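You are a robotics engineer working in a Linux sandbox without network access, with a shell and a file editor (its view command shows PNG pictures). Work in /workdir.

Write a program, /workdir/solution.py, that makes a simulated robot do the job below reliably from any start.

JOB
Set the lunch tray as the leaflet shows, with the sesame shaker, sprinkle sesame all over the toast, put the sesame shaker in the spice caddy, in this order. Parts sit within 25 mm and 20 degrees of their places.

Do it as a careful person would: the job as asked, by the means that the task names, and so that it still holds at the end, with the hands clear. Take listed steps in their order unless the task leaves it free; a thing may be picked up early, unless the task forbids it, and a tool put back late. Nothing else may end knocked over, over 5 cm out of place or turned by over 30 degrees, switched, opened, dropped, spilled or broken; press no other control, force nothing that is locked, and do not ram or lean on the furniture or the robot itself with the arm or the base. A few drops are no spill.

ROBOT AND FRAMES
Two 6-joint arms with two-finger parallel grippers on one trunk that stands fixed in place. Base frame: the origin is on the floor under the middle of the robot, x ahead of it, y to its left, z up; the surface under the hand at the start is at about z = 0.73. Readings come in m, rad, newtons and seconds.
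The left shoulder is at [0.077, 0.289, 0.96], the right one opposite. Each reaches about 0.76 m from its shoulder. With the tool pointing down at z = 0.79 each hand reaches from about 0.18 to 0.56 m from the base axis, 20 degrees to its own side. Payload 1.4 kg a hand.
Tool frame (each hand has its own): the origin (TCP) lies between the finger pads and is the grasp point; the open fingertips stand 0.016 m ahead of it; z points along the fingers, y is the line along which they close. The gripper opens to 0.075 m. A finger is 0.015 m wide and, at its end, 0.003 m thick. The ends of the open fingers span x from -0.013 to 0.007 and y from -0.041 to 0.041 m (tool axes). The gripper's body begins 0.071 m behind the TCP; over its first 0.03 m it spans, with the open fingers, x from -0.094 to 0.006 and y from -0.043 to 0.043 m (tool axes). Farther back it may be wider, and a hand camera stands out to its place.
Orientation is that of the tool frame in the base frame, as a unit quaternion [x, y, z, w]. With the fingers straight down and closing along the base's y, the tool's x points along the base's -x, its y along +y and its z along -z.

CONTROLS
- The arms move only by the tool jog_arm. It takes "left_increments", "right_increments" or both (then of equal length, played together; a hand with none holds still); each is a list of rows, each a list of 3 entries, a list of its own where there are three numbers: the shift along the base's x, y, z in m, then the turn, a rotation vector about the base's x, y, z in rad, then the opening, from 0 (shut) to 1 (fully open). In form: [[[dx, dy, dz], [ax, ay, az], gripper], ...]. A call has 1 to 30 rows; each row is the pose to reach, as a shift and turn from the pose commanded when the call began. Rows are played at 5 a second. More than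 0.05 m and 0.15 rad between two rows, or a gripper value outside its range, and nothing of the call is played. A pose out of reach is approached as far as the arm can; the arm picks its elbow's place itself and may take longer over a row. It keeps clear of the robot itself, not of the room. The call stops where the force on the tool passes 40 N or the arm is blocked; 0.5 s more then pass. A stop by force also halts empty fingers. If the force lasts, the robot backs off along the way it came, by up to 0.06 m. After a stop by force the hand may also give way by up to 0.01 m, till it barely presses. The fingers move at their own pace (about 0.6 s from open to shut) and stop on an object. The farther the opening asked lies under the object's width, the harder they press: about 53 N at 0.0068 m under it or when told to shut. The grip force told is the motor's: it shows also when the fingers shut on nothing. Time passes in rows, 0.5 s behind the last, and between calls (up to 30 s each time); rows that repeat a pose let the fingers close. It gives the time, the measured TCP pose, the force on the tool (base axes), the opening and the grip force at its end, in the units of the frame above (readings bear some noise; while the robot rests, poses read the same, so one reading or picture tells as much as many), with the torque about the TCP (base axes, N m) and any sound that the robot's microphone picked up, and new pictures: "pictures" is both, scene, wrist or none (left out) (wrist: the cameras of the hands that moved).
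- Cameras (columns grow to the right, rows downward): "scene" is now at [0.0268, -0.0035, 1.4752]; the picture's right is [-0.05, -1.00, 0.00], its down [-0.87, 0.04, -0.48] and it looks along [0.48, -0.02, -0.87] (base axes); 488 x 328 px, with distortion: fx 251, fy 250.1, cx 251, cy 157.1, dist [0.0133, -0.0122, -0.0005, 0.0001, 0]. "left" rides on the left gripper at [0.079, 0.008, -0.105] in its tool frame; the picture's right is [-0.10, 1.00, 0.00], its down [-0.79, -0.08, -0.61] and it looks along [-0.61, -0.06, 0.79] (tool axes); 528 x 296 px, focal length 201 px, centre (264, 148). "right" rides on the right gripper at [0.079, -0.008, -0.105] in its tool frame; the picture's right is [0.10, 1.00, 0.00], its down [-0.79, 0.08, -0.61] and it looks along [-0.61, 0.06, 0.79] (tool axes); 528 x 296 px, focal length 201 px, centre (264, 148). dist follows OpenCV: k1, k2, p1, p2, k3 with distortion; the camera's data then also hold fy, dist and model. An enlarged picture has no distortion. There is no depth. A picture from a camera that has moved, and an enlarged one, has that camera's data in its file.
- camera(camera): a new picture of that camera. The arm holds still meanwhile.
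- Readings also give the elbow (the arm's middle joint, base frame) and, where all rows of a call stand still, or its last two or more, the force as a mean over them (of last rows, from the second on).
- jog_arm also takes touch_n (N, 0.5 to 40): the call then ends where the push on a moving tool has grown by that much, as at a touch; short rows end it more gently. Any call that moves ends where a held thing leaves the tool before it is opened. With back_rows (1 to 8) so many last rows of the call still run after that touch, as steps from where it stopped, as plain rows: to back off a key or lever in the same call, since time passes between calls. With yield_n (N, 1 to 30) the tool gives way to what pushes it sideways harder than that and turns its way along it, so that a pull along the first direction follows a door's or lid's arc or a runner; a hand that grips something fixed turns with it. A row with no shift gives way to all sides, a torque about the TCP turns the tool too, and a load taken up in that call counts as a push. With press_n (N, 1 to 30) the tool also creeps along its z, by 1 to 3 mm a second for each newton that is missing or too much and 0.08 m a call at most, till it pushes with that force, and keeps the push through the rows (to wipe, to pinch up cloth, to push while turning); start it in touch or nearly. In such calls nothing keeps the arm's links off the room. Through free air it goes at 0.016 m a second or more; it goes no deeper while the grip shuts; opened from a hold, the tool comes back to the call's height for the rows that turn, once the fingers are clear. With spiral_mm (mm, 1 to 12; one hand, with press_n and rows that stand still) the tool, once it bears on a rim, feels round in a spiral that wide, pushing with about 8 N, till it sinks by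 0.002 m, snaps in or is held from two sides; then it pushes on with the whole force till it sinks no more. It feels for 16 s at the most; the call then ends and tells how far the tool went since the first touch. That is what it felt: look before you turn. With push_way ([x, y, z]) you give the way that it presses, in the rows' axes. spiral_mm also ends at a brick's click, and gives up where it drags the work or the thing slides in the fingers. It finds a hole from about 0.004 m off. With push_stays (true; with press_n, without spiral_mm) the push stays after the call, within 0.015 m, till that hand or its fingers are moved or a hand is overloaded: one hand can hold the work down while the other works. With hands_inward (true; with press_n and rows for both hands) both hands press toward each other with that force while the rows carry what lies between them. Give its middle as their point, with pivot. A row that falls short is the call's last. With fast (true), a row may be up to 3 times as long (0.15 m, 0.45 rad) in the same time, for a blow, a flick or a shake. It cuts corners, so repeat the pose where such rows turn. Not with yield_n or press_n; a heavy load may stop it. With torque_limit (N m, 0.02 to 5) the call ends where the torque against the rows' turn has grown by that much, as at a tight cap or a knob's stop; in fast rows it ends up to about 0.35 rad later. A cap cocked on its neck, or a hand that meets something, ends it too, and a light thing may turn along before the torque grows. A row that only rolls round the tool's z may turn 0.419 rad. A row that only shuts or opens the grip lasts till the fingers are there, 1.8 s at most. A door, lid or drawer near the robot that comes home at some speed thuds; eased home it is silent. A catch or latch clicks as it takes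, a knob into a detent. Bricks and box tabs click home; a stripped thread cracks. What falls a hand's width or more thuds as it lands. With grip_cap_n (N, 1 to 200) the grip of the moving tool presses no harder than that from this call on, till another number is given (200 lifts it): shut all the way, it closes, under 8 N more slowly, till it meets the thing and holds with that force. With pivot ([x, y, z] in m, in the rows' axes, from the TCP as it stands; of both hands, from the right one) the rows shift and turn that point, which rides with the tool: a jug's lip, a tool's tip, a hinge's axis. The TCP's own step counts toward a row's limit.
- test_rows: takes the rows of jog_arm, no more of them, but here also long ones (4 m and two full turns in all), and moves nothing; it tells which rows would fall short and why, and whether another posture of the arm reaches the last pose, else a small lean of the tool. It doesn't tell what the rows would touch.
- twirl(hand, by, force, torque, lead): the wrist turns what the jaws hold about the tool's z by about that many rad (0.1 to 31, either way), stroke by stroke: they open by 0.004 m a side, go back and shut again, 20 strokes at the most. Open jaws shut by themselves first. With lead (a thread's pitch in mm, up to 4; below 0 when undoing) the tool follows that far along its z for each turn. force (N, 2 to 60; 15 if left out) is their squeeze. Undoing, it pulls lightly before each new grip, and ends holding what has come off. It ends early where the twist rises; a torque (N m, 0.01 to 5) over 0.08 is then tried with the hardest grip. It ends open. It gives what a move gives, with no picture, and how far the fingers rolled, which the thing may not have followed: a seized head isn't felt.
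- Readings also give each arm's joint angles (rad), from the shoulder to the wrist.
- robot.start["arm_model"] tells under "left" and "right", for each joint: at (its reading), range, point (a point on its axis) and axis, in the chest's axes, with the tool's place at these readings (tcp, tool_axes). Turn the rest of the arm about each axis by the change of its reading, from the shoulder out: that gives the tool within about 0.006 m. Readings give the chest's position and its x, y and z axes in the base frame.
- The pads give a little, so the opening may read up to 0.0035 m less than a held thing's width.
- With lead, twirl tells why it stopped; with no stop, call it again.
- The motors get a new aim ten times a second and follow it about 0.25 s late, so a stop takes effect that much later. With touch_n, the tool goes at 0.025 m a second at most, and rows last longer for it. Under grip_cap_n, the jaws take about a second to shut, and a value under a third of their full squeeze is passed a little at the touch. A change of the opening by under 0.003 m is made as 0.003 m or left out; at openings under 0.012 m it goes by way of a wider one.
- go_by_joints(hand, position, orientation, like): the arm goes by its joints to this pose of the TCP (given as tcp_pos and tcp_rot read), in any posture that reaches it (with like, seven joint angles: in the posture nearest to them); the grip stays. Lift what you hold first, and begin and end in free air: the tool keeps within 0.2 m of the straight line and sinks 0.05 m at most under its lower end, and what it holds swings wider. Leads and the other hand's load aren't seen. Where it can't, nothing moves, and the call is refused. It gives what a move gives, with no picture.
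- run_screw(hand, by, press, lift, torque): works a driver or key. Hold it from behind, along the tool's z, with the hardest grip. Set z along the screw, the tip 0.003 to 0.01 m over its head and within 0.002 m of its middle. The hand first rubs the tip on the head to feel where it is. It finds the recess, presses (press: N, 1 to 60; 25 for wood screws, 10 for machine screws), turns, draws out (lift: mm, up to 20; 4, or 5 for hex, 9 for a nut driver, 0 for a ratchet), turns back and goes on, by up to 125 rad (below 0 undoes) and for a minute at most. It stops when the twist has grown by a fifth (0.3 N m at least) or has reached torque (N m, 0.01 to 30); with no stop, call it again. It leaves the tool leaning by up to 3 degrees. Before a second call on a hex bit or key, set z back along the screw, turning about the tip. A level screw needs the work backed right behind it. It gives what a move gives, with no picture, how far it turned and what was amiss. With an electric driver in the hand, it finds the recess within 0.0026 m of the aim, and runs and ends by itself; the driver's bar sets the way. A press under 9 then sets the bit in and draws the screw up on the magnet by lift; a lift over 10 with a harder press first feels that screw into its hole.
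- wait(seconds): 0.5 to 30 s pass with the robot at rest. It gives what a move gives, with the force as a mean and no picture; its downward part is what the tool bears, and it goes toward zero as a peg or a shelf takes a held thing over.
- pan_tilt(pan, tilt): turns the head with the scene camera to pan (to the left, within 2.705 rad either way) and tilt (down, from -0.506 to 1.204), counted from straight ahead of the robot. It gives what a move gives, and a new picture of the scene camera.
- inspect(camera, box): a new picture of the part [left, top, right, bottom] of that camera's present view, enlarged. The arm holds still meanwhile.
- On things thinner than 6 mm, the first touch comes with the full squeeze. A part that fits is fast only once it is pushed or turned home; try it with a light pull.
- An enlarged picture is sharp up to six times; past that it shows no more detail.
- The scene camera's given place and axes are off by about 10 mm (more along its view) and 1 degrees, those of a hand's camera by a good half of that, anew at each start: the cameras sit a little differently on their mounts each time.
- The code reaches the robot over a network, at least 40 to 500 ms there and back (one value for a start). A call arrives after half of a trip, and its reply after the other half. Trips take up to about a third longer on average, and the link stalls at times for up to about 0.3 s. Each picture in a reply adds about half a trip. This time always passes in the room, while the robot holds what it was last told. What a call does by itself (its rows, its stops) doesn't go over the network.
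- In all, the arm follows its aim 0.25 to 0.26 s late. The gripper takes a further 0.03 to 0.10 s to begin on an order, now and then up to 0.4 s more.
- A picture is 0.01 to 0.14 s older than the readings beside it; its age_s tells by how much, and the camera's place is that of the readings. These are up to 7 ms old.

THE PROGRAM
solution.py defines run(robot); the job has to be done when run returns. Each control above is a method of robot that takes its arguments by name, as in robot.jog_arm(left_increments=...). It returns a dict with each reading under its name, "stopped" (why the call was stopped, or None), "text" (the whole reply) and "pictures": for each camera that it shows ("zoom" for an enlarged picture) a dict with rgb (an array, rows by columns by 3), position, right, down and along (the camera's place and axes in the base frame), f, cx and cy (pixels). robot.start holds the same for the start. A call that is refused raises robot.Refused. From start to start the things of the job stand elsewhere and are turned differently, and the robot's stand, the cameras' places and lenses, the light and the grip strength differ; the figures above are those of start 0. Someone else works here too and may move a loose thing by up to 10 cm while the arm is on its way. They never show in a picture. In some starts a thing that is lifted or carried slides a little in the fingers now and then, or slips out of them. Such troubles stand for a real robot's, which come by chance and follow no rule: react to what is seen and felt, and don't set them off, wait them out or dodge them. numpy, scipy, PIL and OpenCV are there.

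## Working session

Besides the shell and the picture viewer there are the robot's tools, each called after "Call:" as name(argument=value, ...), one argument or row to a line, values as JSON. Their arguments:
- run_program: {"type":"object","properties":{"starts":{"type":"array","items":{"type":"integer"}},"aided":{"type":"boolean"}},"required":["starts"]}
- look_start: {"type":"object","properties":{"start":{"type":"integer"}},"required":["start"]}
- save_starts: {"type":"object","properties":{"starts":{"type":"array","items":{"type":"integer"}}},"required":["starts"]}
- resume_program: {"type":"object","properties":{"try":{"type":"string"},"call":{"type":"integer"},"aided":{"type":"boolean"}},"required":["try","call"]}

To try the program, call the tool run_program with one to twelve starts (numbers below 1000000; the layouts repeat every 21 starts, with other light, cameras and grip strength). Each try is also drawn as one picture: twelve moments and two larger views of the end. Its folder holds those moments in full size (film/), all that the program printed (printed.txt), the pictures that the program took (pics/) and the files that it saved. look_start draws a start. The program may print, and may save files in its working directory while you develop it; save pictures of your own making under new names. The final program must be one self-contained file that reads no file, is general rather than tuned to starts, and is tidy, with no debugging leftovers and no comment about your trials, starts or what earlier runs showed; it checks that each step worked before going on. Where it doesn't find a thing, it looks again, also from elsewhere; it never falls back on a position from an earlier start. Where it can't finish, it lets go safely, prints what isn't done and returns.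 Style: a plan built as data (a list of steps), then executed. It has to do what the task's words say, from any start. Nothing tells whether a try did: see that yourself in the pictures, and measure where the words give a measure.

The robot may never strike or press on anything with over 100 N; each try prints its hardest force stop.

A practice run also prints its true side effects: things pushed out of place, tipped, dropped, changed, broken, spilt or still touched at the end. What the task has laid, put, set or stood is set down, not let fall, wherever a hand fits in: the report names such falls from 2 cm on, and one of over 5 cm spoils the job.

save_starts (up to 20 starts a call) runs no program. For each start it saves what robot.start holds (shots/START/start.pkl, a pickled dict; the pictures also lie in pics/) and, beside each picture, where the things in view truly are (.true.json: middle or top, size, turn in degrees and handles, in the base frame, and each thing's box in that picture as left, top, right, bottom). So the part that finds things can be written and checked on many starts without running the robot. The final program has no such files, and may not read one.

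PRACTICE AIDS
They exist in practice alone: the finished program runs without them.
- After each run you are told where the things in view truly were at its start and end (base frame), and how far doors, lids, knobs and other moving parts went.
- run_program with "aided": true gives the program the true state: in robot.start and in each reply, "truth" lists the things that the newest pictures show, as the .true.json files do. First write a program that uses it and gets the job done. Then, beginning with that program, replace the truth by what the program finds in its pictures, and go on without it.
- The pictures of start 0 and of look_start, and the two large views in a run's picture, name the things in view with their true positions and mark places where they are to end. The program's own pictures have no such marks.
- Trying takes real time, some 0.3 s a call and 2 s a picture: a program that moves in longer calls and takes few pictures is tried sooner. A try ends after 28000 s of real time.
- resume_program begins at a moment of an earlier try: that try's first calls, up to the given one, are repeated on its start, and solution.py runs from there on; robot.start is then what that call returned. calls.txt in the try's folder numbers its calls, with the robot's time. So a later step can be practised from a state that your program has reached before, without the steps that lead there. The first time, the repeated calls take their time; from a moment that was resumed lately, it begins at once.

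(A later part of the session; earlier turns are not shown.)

```bash
cd /workdir; wc -l src/*.py dev/*.py; cat src/a_base.py src/b_things.py
```

```text
  130 src/a_base.py
  151 src/b_things.py
  248 src/c_vision.py
   89 src/d_arm.py
  138 src/e_motion.py
  243 src/f_plan.py
  173 src/g_world.py
   86 src/h_job.py
   39 dev/fric.py
   47 dev/kin0.py
   57 dev/log.py
   10 dev/t_move.py
   36 dev/t_pour.py
   26 dev/t_straw.py
 1473 total
"""Sets a school lunch tray as its leaflet shows, sprinkles sesame on the toast, stows the shaker."""
from itertools import product
from typing import NamedTuple

import cv2
import numpy as np
from scipy.linalg import block_diag
from scipy.optimize import least_squares
from scipy.spatial.transform import Rotation

# ---------------------------------------------------------------- geometry

TABLE = 0.73
UP = np.array([0.0, 0.0, 1.0])
DOWN = np.diag([-1.0, 1.0, -1.0])
SIDE = {"left": 1.0, "right": -1.0}


class Trouble(Exception):
    """Something isn't as expected; the step has to start again from a fresh look."""


def turn(vector):
    return Rotation.from_rotvec(vector).as_matrix()


def rotvec(matrix):
    return Rotation.from_matrix(matrix).as_rotvec()


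def about(axis, angle):
    """Rotation matrices about the x (0), y (1) or z (2) axis, for one angle or an array of them."""
    angle = np.asarray(angle, float)
    m = np.zeros(angle.shape + (3, 3))
    i, j = (axis + 1) % 3, (axis + 2) % 3
    m[..., axis, axis] = 1.0
    m[..., i, i] = m[..., j, j] = np.cos(angle)
    m[..., j, i] = np.sin(angle)
    m[..., i, j] = -np.sin(angle)
    return m


def frame(position=(0.0, 0.0, 0.0), rotation=np.eye(3)):
    """Homogeneous transforms, for one pose or arrays of them."""
    position, rotation = np.asarray(position, float), np.asarray(rotation, float)
    m = np.zeros(np.broadcast_shapes(position.shape[:-1], rotation.shape[:-2]) + (4, 4))
    m[..., :3, :3], m[..., :3, 3], m[..., 3, 3] = rotation, position, 1.0
    return m


def inverse(pose):
    back = np.swapaxes(pose[..., :3, :3], -1, -2)
    return frame(-(back @ pose[..., :3, 3:])[..., 0], back)


def apply(pose, points):
    return np.asarray(points) @ np.swapaxes(pose[..., :3, :3], -1, -2) + (
        pose[..., None, :3, 3] if pose.ndim > 2 else pose[:3, 3])


def shifted(pose, vector):
    return frame(pose[..., :3, 3] + vector, pose[..., :3, :3])


def nudged(pose, twist):
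    """The pose shifted by twist[:3] and turned about its own origin by twist[3:] (base axes)."""
    return frame(pose[:3, 3] + twist[:3], turn(twist[3:]) @ pose[:3, :3])


def gap(start, end):
    """The twist that nudges start onto end."""
    return np.r_[end[:3, 3] - start[:3, 3], rotvec(end[:3, :3] @ start[:3, :3].T)]


def yaw_of(pose):
    return np.arctan2(pose[1, 0], pose[0, 0])


def tilt_of(pose):
    return np.arccos(np.clip(pose[..., 2, 2], -1, 1))


def upright(pose):
    """The pose turned the shortest way till its z is vertical."""
    axis = np.cross(pose[:3, 2], UP)
    return nudged(pose, np.r_[0, 0, 0, axis * tilt_of(pose) / max(np.linalg.norm(axis), 1e-9)])


def looseness(shift, rise, tilt, spin, lever=(0.0, 0.0, 0.0)):
    """The covariance of a pose that may shift, and turn about a point at that lever from its origin."""
    carry = np.eye(6)
    carry[:3, 3:] = np.cross(np.eye(3), lever)
    return carry @ np.diag(np.maximum([shift, shift, rise, tilt, tilt, spin], 1e-5) ** 2) @ carry.T


def wrap(angle, period=2 * np.pi):
    return (angle + period / 2) % period - period / 2


def unit(vector):
    return vector / np.linalg.norm(vector, axis=-1, keepdims=True)


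def ramp(value, low, high):
    return np.clip((value - low) / (high - low), 0.0, 1.0)


def circle(radius, z, count=72, x=0.0):
    a = np.arange(count) * 2 * np.pi / count
    return np.c_[x + radius * np.cos(a), radius * np.sin(a), np.full(count, z)]


def lathe(*profile):
    return np.vstack([circle(radius, z) for radius, z in profile])


def oblong(half_x, half_y, corner, z, x=0.0):
    """Points round a rectangle with rounded corners."""
    a = np.linspace(0, np.pi / 2, 7)
    arc = np.c_[half_x - corner + corner * np.cos(a), half_y - corner + corner * np.sin(a)]
    t = np.linspace(0, 1, 6, endpoint=False)
    quarter = np.vstack([arc, np.c_[t * (half_x - corner), np.full(6, half_y)],
                         np.c_[np.full(6, half_x), t * (half_y - corner)]])
    flat = np.vstack([quarter * sign for sign in ((1, 1), (-1, 1), (-1, -1), (1, -1))])
    return np.c_[flat[:, 0] + x, flat[:, 1], np.full(len(flat), z)]


def grid(xs, ys, zs):
    return np.stack(np.meshgrid(xs, ys, zs), -1).reshape(-1, 3).astype(float)


# ---------------------------------------------------------------- the things

TRAY_FLOOR = 0.004
CADDY_FLOOR = 0.005
HANDLE_X = -0.020
RIDERS = {"toast": "plate"}


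class Shape:
    """What a thing looks like, in its own frame (origin under its middle).

    outlines: (colour, points) whose convex hull is seen as an edge of that colour.
    probes:   (colour, weight, points at one height) that tell it from everything else.
    period:   the turn after which it looks the same; None for round things.
    """

    def __init__(self, outlines, probes, period=None, needs=0.5, hides=True):
        self.outlines, self.probes, self.period, self.needs, self.hides = outlines, probes, period, needs, hides
        self.points = np.vstack([points for _, points in outlines])


def disc(radius, z):
    return lathe(*[(r, z) for r in np.linspace(0.2, 1, 5) * radius])


def line(x0, x1, y, z):
    return grid(np.linspace(x0, x1, 40), np.atleast_1d(y), [z])


SHAPES = {
    "tray": Shape(
        [("yellow", np.vstack([oblong(0.180, 0.140, 0.028, 0.016), oblong(0.178, 0.138, 0.026, 0.0)]))],
        [("yellow", 1.0, oblong(0.174, 0.134, 0.02, 0.016)), ("yellow", -1.0, oblong(0.190, 0.150, 0.03, 0.016))],
        np.pi, needs=0.4, hides=False),
    "leaflet": Shape(
        [("pale", np.vstack([grid([-0.21, 0.21], [0.0], [0.0]), grid([-0.21, 0.21], [0.12], [0.265])]))],
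        [("pale", 0.5, line(-0.2, 0.2, 0.008, 0.0)), ("pale", -0.5, line(-0.2, 0.2, -0.008, 0.0)),
         ("pale", 0.5, grid([-0.203, 0.203], [0.02], [0.044])), ("pale", -0.5, grid([-0.218, 0.218], [0.02], [0.044]))],
        2 * np.pi),
    "plate": Shape(
        [("pale", lathe((0.094, 0.020), (0.0933, 0.017)))],
        [("pale", 1.0, circle(0.090, 0.020)), ("pale", -1.0, circle(0.104, 0.012))], needs=0.45),
    "toast": Shape(
        [("crumb", oblong(0.061, 0.056, 0.012, 0.020))],
        [("pale", -1.0, oblong(0.056, 0.051, 0.008, 0.020)), ("pale", 1.0, oblong(0.067, 0.062, 0.040, 0.018))],
        np.pi, needs=0.3, hides=False),
    "bowl": Shape(
        [("pale", lathe((0.056, 0.057), (0.049, 0.020), (0.032, 0.0)))],
        [("pale", 0.5, circle(0.054, 0.057)), ("red", 0.5, disc(0.036, 0.042)), ("pale", -0.5, circle(0.066, 0.05))]),
    "salad": Shape(
        [("pale", lathe((0.044, 0.035), (0.0345, 0.005)))],
        [("pale", 1.0, circle(0.041, 0.035)), ("pale", -0.8, circle(0.053, 0.03)), ("red", -1.0, disc(0.03, 0.035)),
         ("blue", -3.0, disc(0.035, 0.035))]),
    "milk": Shape(
        [("carton", np.vstack([oblong(0.027, 0.027, 0.001, z) for z in (0.0, 0.072)])), ("blue", circle(0.008, 0.072))],
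        [("blue", 0.5, circle(0.0065, 0.072)), ("pale", 0.3, circle(0.014, 0.072)), ("blue", -0.3, circle(0.014, 0.072)),
         ("pale", 0.3, oblong(0.024, 0.024, 0.001, 0.072)), ("pale", -0.3, oblong(0.031, 0.031, 0.001, 0.072))],
        np.pi / 2),
    "mandarin": Shape(
        [("orange", lathe((0.012, 0.039), (0.0205, 0.0353), (0.0246, 0.0295), (0.027, 0.020), (0.0246, 0.0105),
                          (0.0205, 0.0047), (0.012, 0.0)))],
        [("orange", 1.0, disc(0.022, 0.022)), ("orange", -1.0, circle(0.036, 0.022))]),
    "jelly": Shape(
        [("cup", lathe((0.026, 0.0335), (0.018, 0.0))), ("purple", circle(0.0085, 0.0335))],
        [("purple", 0.4, disc(0.006, 0.034)), ("pale", 0.3, circle(0.013, 0.034)), ("purple", -0.3, circle(0.013, 0.034)),
         ("purple", 0.3, circle(0.0195, 0.034))]),
    "spoon": Shape(
        [("green", np.vstack([oblong(0.0545, 0.006, 0.004, z, HANDLE_X) for z in (0.001, 0.007)])),
         ("pale", circle(0.016, 0.007) * [1.25, 1, 1] + [0.0555, 0, 0])],
        [("green", 0.7, line(-0.07, 0.03, 0.0, 0.005)), ("green", -0.7, line(-0.07, 0.03, [-0.014, 0.014], 0.005)),
         ("pale", 0.3, disc(0.012, 0.005) + [0.056, 0, 0])],
        2 * np.pi, hides=False),
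    "straw": Shape(
        [("red", lathe((0.0022, 0.0), (0.0022, 0.125)))],
        [probe for z in np.linspace(0.04, 0.12, 6)
         for probe in (("red", 1 / 6, circle(0.0005, z)), ("red", -1 / 6, circle(0.011, z)))]
        + [("red", -0.3, circle(0.0005, 0.14))],
        needs=0.4),
    "shaker": Shape(
        [("green", lathe((0.0118, 0.086), (0.0118, 0.078)))],
        [("green", 0.8, circle(0.010, 0.083)), ("green", -1.5, circle(0.019, 0.084)), ("pale", 0.4, disc(0.014, 0.012))],
        needs=0.4, hides=False),
    "caddy": Shape(
        [("dark", np.vstack([oblong(0.049, 0.039, 0.008, z) for z in (0.0, 0.020)]))],
        [("dark", 0.5, oblong(0.044, 0.034, 0.006, 0.012)), ("dark", 0.5, oblong(0.025, 0.018, 0.006, 0.012)),
         ("dark", -1.0, oblong(0.062, 0.052, 0.012, 0.012))],
        np.pi, needs=0.4),
}



class Solid(NamedTuple):
    """An upright prism with rounded corners, in its thing's frame; with a wall, only its rim."""
    half_x: float
    half_y: float
    corner: float
    top: float
    wall: float = 0.0
    x: float = 0.0
    y: float = 0.0


def cylinder(radius, top):
    return [Solid(radius, radius, radius, top)]


SOLIDS = {
    "tray": [Solid(0.180, 0.140, 0.028, TRAY_FLOOR), Solid(0.180, 0.140, 0.028, 0.016, wall=0.007)],
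    "leaflet": [Solid(0.215, 0.1, 0.0, 0.09 * (k + 1), y=0.095 + 0.02 * k) for k in range(3)],
    "plate": cylinder(0.094, 0.020),
    "toast": [Solid(0.063, 0.060, 0.012, 0.022)],
    "bowl": cylinder(0.056, 0.057),
    "salad": cylinder(0.044, 0.036),
    "milk": [Solid(0.027, 0.027, 0.001, 0.072)],
    "mandarin": cylinder(0.027, 0.040),
    "jelly": cylinder(0.026, 0.034),
    "spoon": [Solid(0.0755, 0.007, 0.004, 0.008), Solid(0.020, 0.016, 0.016, 0.008, x=0.0555)],
    "rest": [Solid(0.006, 0.016, 0.0, 0.005, x=x) for x in (-0.040, 0.025)],
    "straw": cylinder(0.007, 0.125),
    "holder": cylinder(0.028, 0.030),
    "shaker": cylinder(0.021, 0.086),
    "caddy": [Solid(0.050, 0.040, 0.008, CADDY_FLOOR), Solid(0.050, 0.040, 0.008, 0.022, wall=0.006)],
    "robot": [Solid(0.16, 0.44, 0.0, 0.13)],
}


class Hold(NamedTuple):
    """How a thing is gripped: at a point of its own frame, with the fingers closing along its y."""
    point: tuple
    depth: float            # how far the fingertips reach past that point
    width: float
    opening: float
    force: float
    spins: int              # the turns about its axis that leave it the same
    flare: float = 0.0      # how far the gripped wall leans outward
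    leans: tuple = (0.0,)   # how far the fingers may lean against the gripped faces
    speed: float = 0.03     # metres per row while it is carried


HOLDS = {
    "plate": Hold((0, 0.0925, 0.020), 0.012, 0.003, 0.020, 200, 36, flare=0.3, speed=0.02),
    "bowl": Hold((0, 0.0545, 0.057), 0.013, 0.003, 0.020, 200, 24, flare=0.19, speed=0.016),
    "salad": Hold((0, 0.0425, 0.035), 0.012, 0.003, 0.016, 200, 24, flare=0.3, speed=0.02),
    "milk": Hold((0, 0, 0.050), 0.014, 0.054, 0.075, 8, 4),
    "mandarin": Hold((0, 0, 0.021), 0.011, 0.054, 0.072, 6, 24),
    "jelly": Hold((0, 0, 0.032), 0.013, 0.052, 0.070, 6, 24),
    "spoon": Hold((-0.005, 0, 0.004), 0.004, 0.012, 0.030, 20, 1, leans=(0.0, -0.2, 0.2, -0.4, 0.4)),
    "straw": Hold((0, 0, 0.108), 0.012, 0.006, 0.026, 8, 24),
    "shaker": Hold((0, 0, 0.042), 0.014, 0.042, 0.066, 25, 24),
}
```

```bash
cd /workdir; cat src/c_vision.py src/d_arm.py
```

```text
# ---------------------------------------------------------------- pictures

TRAY_HUE = np.array([1.0, 0.81, 0.29])


class View:
    """A picture with its pinhole camera; the camera's frame has x right, y down and z along."""

    def __init__(self, picture, gains=(1.0, 1.0, 1.0), pose=None):
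        self.rgb = picture["rgb"].astype(np.float32) * np.float32(gains)
        self.given = frame(picture["position"], Rotation.from_matrix(
            np.c_[picture["right"], picture["down"], picture["along"]]).as_matrix())
        self.pose = self.given if pose is None else pose
        self.f, self.centre = picture["f"], np.array([picture["cx"], picture["cy"]]) - 0.5
        self.size = np.array(self.rgb.shape[1::-1])
        self.blocked = np.zeros(self.rgb.shape[:2], np.float32)
        self.layers = {}

    def local(self, points):
        return (np.asarray(points) - self.pose[:3, 3]) @ self.pose[:3, :3]

    def project(self, points):
        p = self.local(points)
        return self.f * p[..., :2] / np.maximum(p[..., 2:], 1e-3) + self.centre

    def rays(self, pixels):
        p = (np.asarray(pixels, float) - self.centre) / self.f
        return unit(np.concatenate([p, np.ones_like(p[..., :1])], -1) @ self.pose[:3, :3].T)

    def on_level(self, pixels, z):
        rays = self.rays(pixels)
        return self.pose[:3, 3] + rays * ((z - self.pose[2, 3]) / rays[..., 2:])

    def mask(self, points, margin=0):
        """Where the convex hull of the points lies in the picture."""
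        mask = np.zeros(self.rgb.shape[:2], np.uint8)
        points = points[self.local(points)[:, 2] > 0.01]
        if len(points) > 2:
            hull = cv2.convexHull(np.round(self.project(points)).astype(np.int32))
            cv2.fillConvexPoly(mask, hull, 1)
            if margin:
                cv2.polylines(mask, [hull], True, 1, 2 * margin)
        return mask.astype(np.float32)

    def block(self, points, margin=3):
        self.blocked = np.maximum(self.blocked, self.mask(points, margin))

    def layer(self, colour):
        """How much each pixel is of that colour, from 0 to 1."""
        if not self.layers:
            r, g, b = np.moveaxis(cv2.GaussianBlur(self.rgb, (0, 0), 0.6) + 3.0, -1, 0)
            gr, br = g / r, b / r
            wood = (abs(gr - 0.70) < 0.05) & (abs(br - 0.42) < 0.08)
            level = np.median(r[wood]) if wood.mean() > 0.02 else 150.0
            near = [cv2.blur(x.astype(np.float32), (int(self.f / 4), int(self.f / 4))) for x in (wood * r, wood)]
            shade = r * (near[1] + 0.02) / (near[0] + 0.02 * level)
            m = self.layers
            m["blue"] = ramp(br, 1.1, 1.4) * ramp(gr, 0.95, 1.1) * ramp(b / g, 1.05, 1.2) * ramp(b, 30, 50)
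            m["purple"] = ramp(b / g, 1.12, 1.35) * ramp(gr, 0.95, 0.82) * ramp(br, 0.7, 0.9)
            m["green"] = ramp(gr, 0.92, 1.2) * ramp(g / b, 1.1, 1.25)
            m["pale"] = ramp(br, 0.53, 0.72) * ramp(r / level, 0.4, 0.55) * ramp(gr, 0.72, 0.8) * (1 - m["green"])
            m["yellow"] = ramp(gr - br, 0.37, 0.47) * ramp(gr, 0.70, 0.75) * ramp(gr, 1.0, 0.92)
            m["orange"] = ramp(gr, 0.63, 0.56) * ramp(br, 0.32, 0.22) * ramp(gr - br, 0.17, 0.25)
            m["red"] = ramp(gr, 0.56, 0.42) * ramp(gr - br, 0.27, 0.19) * ramp(br, 0.7, 0.55)
            m["dark"] = ramp(shade, 0.85, 0.65) * ramp(gr, 0.88, 0.8) * ramp(gr, 0.45, 0.52) * ramp(br, 0.2, 0.27)
            m["crumb"] = 1 - m["pale"]
            m["carton"] = np.minimum(m["pale"] + m["blue"], 1)
            m["cup"] = np.minimum(m["pale"] + m["purple"], 1)
        return self.layers[colour]

    def plan_view(self, image, z, corner, shape, cell):
        """The image as it would lie on the level z: rows along the base's y, columns along its x."""
        k = np.array([[self.f, 0, self.centre[0]], [0, self.f, self.centre[1]], [0, 0, 1]])
        plane = np.c_[[cell, 0, 0], [0, cell, 0], np.r_[corner, z] - self.pose[:3, 3]]
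        return cv2.warpPerspective(image, k @ self.pose[:3, :3].T @ plane, tuple(shape),
                                   flags=cv2.INTER_LINEAR | cv2.WARP_INVERSE_MAP)


def sample(image, pixels, outside=0.0):
    pixels = np.asarray(pixels, np.float32)
    flat = pixels.reshape(-1, pixels.shape[-2], 2)
    values = cv2.remap(image, flat, None, cv2.INTER_LINEAR, borderValue=outside)
    return values.reshape(pixels.shape[:-1] + image.shape[2:])


def stitch(tiles):
    """One picture from enlarged parts of one camera's view."""
    f = tiles[0]["f"]
    spans = np.array([np.array([-t["cx"], -t["cy"], t["rgb"].shape[1] - t["cx"], t["rgb"].shape[0] - t["cy"]])
                      * f / t["f"] for t in tiles])
    low = spans[:, :2].min(0)
    size = (spans[:, 2:].max(0) - low).astype(int)
    rgb = np.zeros((size[1], size[0], 3), np.uint8)
    for t in tiles:
        k = f / t["f"]
        move = np.array([[k, 0, k * (0.5 - t["cx"]) - low[0] - 0.5], [0, k, k * (0.5 - t["cy"]) - low[1] - 0.5]])
        cv2.warpAffine(t["rgb"], move, tuple(size), rgb, cv2.INTER_LINEAR, cv2.BORDER_TRANSPARENT)
    return dict(tiles[0], rgb=rgb, f=f, cx=-low[0], cy=-low[1])


def white_balance(picture):
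    """Gains that give the tray its usual hue."""
    rgb = picture["rgb"].reshape(-1, 3).astype(float) + 1
    hue = rgb / rgb[:, :1]
    tray = (hue[:, 1] - hue[:, 2] > 0.44) & (abs(hue[:, 1] - 0.81) < 0.1) & (rgb[:, 0] > 100) & (rgb[:, 0] < 250)
    return TRAY_HUE / np.median(hue[tray], 0) if tray.sum() > 500 else np.ones(3)


def detect(view, name, low, high, z, yaws=None):
    """How well the best upright pose of a thing with its middle between two corners matches, and that pose."""
    shape = SHAPES[name]
    radius = max(np.linalg.norm(points[:, :2], axis=1).max() for _, _, points in shape.probes)
    cell = 0.005 if radius > 0.15 else 0.0025
    reach = int(radius / cell) + 2
    corner = np.asarray(low) - reach * cell
    size = ((np.asarray(high) - low) / cell).astype(int) + 2 * reach + 1
    free = 1 - view.blocked
    plans = [[view.plan_view(image, z + points[0, 2], corner, size, cell) for image in (view.layer(colour) * free, free)]
             for colour, _, points in shape.probes]
    if yaws is None:
        yaws = [0.0] if shape.period is None else np.arange(0, shape.period, 2.0 / reach)
    best = (-np.inf, None)
    for yaw in yaws:
        total = 0.0
        for (plan, shown), (_, weight, points) in zip(plans, shape.probes):
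            cells = np.round(points @ about(2, yaw).T / cell).astype(int) + reach
            kernel = np.zeros((2 * reach + 1,) * 2, np.float32)
            np.add.at(kernel, (cells[:, 1], cells[:, 0]), 1 / len(points))
            match, share = (cv2.matchTemplate(image, kernel, cv2.TM_CCORR) for image in (plan, shown))
            total = total + weight * match / np.maximum(0.8 * share + 0.2, 0.6 if weight > 0 else 0.0)
        _, score, _, at = cv2.minMaxLoc(total)
        if score > best[0]:
            best = (score, frame(np.r_[low + np.array(at) * cell, z], about(2, yaw)))
    return best


def outline(view, points, spacing=5.0, most=70):
    """Points on the seen edge of a convex body, with their outward directions in the picture."""
    points = points[view.local(points)[:, 2] > 0.02]
    if len(points) < 3:
        return np.zeros((0, 3)), np.zeros((0, 2))
    pixels = view.project(points)
    ring = cv2.convexHull(pixels.astype(np.float32), returnPoints=False).ravel()
    ahead = np.roll(ring, -1)
    steps = pixels[ahead] - pixels[ring]
    lengths = np.linalg.norm(steps, axis=1) + 1e-9
    ends = np.cumsum(lengths)
    along = np.linspace(0, ends[-1], int(np.clip(ends[-1] / spacing, 16, 1500)), endpoint=False)
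    k = np.searchsorted(ends, along, "right")
    share = 1 - (ends[k] - along) / lengths[k]
    found = points[ring[k]] + share[:, None] * (points[ahead[k]] - points[ring[k]])
    normals = steps[k] @ [[0, -1], [1, 0]] / lengths[k, None]
    pixels = view.project(found)
    inside = np.flatnonzero(np.all((pixels > 4) & (pixels < view.size - 5), 1))
    inside = inside[::len(inside) // most + 1]
    return found[inside], normals[inside]


def visible_edges(view, poses, names):
    """(name, colour, points, normals) of each outline, without what the robot or a nearer thing hides."""
    edges, hidden = [], view.blocked
    order = sorted(poses, key=lambda n: np.inf if n == "tray" else np.linalg.norm(
        apply(poses[n], SHAPES[n].points).mean(0) - view.pose[:3, 3]))
    for name in order:
        for colour, points in SHAPES[name].outlines if name in names else []:
            found, normals = outline(view, apply(poses[name], points))
            if len(found):
                free = sample(hidden, view.project(found)) < 0.5
                if free.sum() > 3:
                    edges.append((name, colour, found[free], normals[free]))
        if SHAPES[name].hides:
            hidden = np.maximum(hidden, view.mask(apply(poses[name], SHAPES[name].points), 2))
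    return edges


def find_edges(view, colour, points, normals, reach):
    """How far out along each normal the colour ends (pixels), and how clearly."""
    steps = np.arange(-reach - 3, reach + 3.1, 0.5)
    pixels = view.project(points)
    profile = sample(view.layer(colour), pixels[:, None] + steps[:, None] * normals[:, None])
    drop = (profile[:, 1:-11] + profile[:, 3:-9] - profile[:, 9:-3] - profile[:, 11:-1]) / 2
    k = np.argmax(drop * np.exp(-0.5 * (steps[6:-6] / reach) ** 2), 1)
    offset, clarity = steps[6:-6][k], drop[np.arange(len(k)), k]
    fine = np.arange(-3, 3.1, 0.5)
    rgb = sample(view.rgb, pixels[:, None] + (offset[:, None] + fine)[..., None] * normals[:, None])
    change = rgb[:, -3:].mean(1) - rgb[:, :3].mean(1)
    slope = np.maximum(np.einsum("nkc,nc->nk", np.diff(rgb, axis=1), change), 0) ** 2
    offset = offset + slope @ (fine[1:] - 0.25) / (slope.sum(1) + 1e-9)
    return offset, clarity * (sample(view.blocked, pixels + offset[:, None] * normals, 1.0) < 0.5)


def align(view, poses, span):
    """Turns the view's camera by up to span (rad) so that the known things lie on their edges."""
    edges = visible_edges(view, poses, [n for n in poses if n != "leaflet"])
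    steps = np.linspace(-span, span, 2 * int(span / 0.012) + 1)
    turns = grid(steps, steps, steps[::3] - steps[::3].mean())
    matrices, score = turn(turns), -2.0 * np.sum((turns / span) ** 2, 1)
    for _, colour, points, normals in edges:
        p = view.local(points[::2]) @ matrices
        pixels = view.f * p[..., :2] / np.maximum(p[..., 2:], 1e-3) + view.centre
        layer = cv2.GaussianBlur(view.layer(colour), (0, 0), 1.5)
        seen = sample(view.blocked, pixels, 1.0) < 0.5
        score += (seen * (sample(layer, pixels - 3 * normals[::2]) - sample(layer, pixels + 3 * normals[::2]))).sum(1)
    view.pose = view.pose @ frame(rotation=matrices[np.argmax(score)])


def fit(view, poses, spreads, camera=None, reaches=(8, 5, 3, 2, 2)):
    """Moves the things, and the camera if it has a prior, till the outlines lie on the picture's edges.

    spreads gives, for each thing to use, how far its pose may be off (the covariance of a twist);
    camera is (expected pose, 6 x 6 covariance). Returns the new poses, the share of each outline that
    was found and the number of its points in view, and the information that the picture gave on the camera.
    """
    poses, first, names = dict(poses), dict(poses), list(spreads)
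    column = {name: 6 + 6 * k for k, name in enumerate(names)}
    size = 6 + 6 * len(names)
    prior = block_diag(np.zeros((6, 6)), *[np.linalg.inv(spreads[name]) for name in names])
    expected, trust = (view.pose, np.eye(6) * 1e14) if camera is None else (camera[0], np.linalg.inv(camera[1]))
    for reach in reaches:
        blocks, seen = [], {name: np.zeros(2) for name in names}
        for name, colour, points, normals in visible_edges(view, poses, names):
            offset, clarity = find_edges(view, colour, points, normals, reach)
            seen[name] += np.sum((clarity > 0.25) & (abs(offset) < 1.5)), len(points)
            p = view.local(points)
            pull = view.f / p[:, 2:] * np.c_[normals, -np.sum(normals * p[:, :2], 1) / p[:, 2]] @ view.pose[:3, :3].T
            rows = np.zeros((len(points), size))
            rows[:, :6] = -np.c_[pull, np.cross(points - view.pose[:3, 3], pull)]
            rows[:, column[name]:column[name] + 6] = np.c_[pull, np.cross(points - poses[name][:3, 3], pull)]
            blocks.append((rows, offset, ramp(clarity, 0.15, 0.45)))
        back = prior @ np.concatenate([np.zeros(6)] + [gap(poses[n], first[n]) for n in names])
        step = np.zeros(size)
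        for scale in (reach, reach / 2, reach / 3, reach / 4):
            normal, right = prior.copy(), back.copy()
            for rows, offset, weight in blocks:
                weight = weight / (1 + ((offset - rows @ step) / max(scale, 0.7)) ** 2) ** 2
                mean, share = weight @ rows, 1 / (weight.sum() + 10.0)  # blur widens a whole outline alike
                normal += rows.T @ (rows * weight[:, None]) - share * np.outer(mean, mean)
                right += rows.T @ (offset * weight) - share * mean * (weight @ offset)
            shown = normal[:6, :6] - normal[:6, 6:] @ np.linalg.solve(normal[6:, 6:], normal[6:, :6])
            normal[:6, :6] += trust
            right[:6] += trust @ gap(view.pose, expected)
            step = np.linalg.solve(normal, right)
        view.pose = nudged(view.pose, step[:6])
        for name in names:
            poses[name] = nudged(poses[name], step[column[name]:column[name] + 6])
    return poses, {name: (hits / max(count, 1), count) for name, (hits, count) in seen.items()}, shown


# ---------------------------------------------------------------- the robot's build

OPENING = 0.075
WRIST_TO_TCP = np.array([0.044, 0.0, 0.1665])
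UPPER_ARM, FOREARM, FOREARM_BEND, WRIST_LINK = 0.264, 0.25224, 0.2402, 0.074
JOINT_LOW = np.array([-2.583, -1.536, 0.035, -1.536, 0.035, -2.059])
JOINT_HIGH = np.array([3.019, 2.059, 3.054, 1.536, 3.107, 2.059])
FINGERTIP = np.array([0.005, 0.0017, 0.016])
# A finger's sections: z, x from, x to, thickness.
FINGER = np.array([[0.016, -0.008, 0.006, 0.003], [-0.004, -0.020, 0.007, 0.007], [-0.066, -0.082, 0.009, 0.028],
                   [-0.085, -0.094, 0.009, 0.029]])


def shoulder(hand):
    return np.array([0.06, 0.3 * SIDE[hand], 0.96])


def chain(hand, joints):
    """The tool's pose, and a point on each joint's axis with that axis, for any array of joint angles."""
    s, q = SIDE[hand], np.moveaxis(np.asarray(joints, float), -1, 0)
    links = (([0, 0, 0], 2, -s, q[0]), ([0.02, 0, 0], 1, 1, q[1]), ([0, 0, UPPER_ARM], 1, 1, q[2]),
             ([-0.06, 0, 0.245], 1, 1, q[3]), ([0, 0, WRIST_LINK], 0, -s, q[4] - np.pi / 2), ([0, 0, 0], 2, -s, q[5]))
    pose, points, axes = frame(shoulder(hand)), [], []
    for offset, axis, sign, angle in links:
        pose = pose @ frame(offset, about(axis, sign * angle))
        points.append(pose[..., :3, 3])
        axes.append(sign * pose[..., :3, axis])
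    return pose @ frame(WRIST_TO_TCP), np.stack(points, -2), np.stack(axes, -2)


def joints_for(hand, tool):
    """Joint angles for tool poses, and the room (rad) that is left to the nearest limit; below 0 is out of reach."""
    s, rotation = SIDE[hand], tool[..., :3, :3]
    wrist = tool[..., :3, 3] - rotation @ WRIST_TO_TCP - shoulder(hand)
    azimuth = np.arctan2(wrist[..., 1], wrist[..., 0])
    local = about(2, -azimuth) @ rotation
    pitch = np.arctan2(local[..., 0, 2], local[..., 2, 2]) % (2 * np.pi)
    out = np.hypot(wrist[..., 0], wrist[..., 1]) - 0.02 - WRIST_LINK * np.sin(pitch)
    up = wrist[..., 2] - WRIST_LINK * np.cos(pitch)
    stretch = (out ** 2 + up ** 2 - UPPER_ARM ** 2 - FOREARM ** 2) / (2 * UPPER_ARM * FOREARM)
    bend = np.arccos(np.clip(stretch, -1, 1))
    lift = np.arctan2(out, up) - np.arctan2(FOREARM * np.sin(bend), UPPER_ARM + FOREARM * np.cos(bend))
    joints = np.stack([-s * azimuth, lift, bend + FOREARM_BEND, pitch - lift - bend - FOREARM_BEND,
                       np.pi / 2 + s * np.arcsin(np.clip(local[..., 1, 2], -1, 1)),
                       -s * np.arctan2(local[..., 1, 0], local[..., 1, 1])], -1)
    room = np.minimum(joints - JOINT_LOW, JOINT_HIGH - joints).min(-1)
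    return joints, np.minimum(room, 1.5 * (0.97 - stretch))


def finger_corners(width, side):
    return np.array([[x, side * (width / 2 + y), z] for z, x0, x1, thick in FINGER for x in (x0, x1) for y in (0, thick)])


BODY_CORNERS = grid([-0.094, 0.009], [-0.045, 0.045], [-0.071, -0.105])


def fingertips_in(view):
    """The pixels of the two open fingers' tips, seen against the tray."""
    warmth = cv2.GaussianBlur(view.rgb[..., 0] - view.rgb[..., 2], (0, 0), 0.8)
    fingers = cv2.morphologyEx((warmth < 0.33 * np.median(warmth)).astype(np.uint8), cv2.MORPH_OPEN, np.ones((2, 2)))
    _, parts = cv2.connectedComponents(fingers)
    tips = []
    for half in np.array_split(np.arange(view.size[0]), 2):
        foot = parts[-3, half]
        if not foot.any():
            return None
        v, u = np.nonzero(parts == np.bincount(foot[foot > 0]).argmax())
        top = v <= v.min() + 2
        tips.append([u[top].mean(), v.min() + 2.5 - top.sum() / (v == v.min() + 2).sum()])
    return np.array(tips)


def fit_mount(view, tool, width):
    """The camera's true pose on the hand, from where it sees the fingertips; None if they aren't seen."""
    pixels = fingertips_in(view)
    if pixels is None:
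        return None
    given = inverse(tool) @ view.given
    tips = np.array([(FINGERTIP + [0, width / 2, 0]) * [1, side, 1] for side in (-1, 1)])
    spread = np.array([0.008, 0.008, 0.008, 0.01, 0.01, 0.01])

    def misfit(twist):
        view.pose = nudged(given, twist)
        return np.r_[(view.project(tips) - pixels).ravel() / 0.7, twist / spread]

    result = least_squares(misfit, np.zeros(6), x_scale=spread)
    return nudged(given, result.x) if result.cost < 40 else None
```

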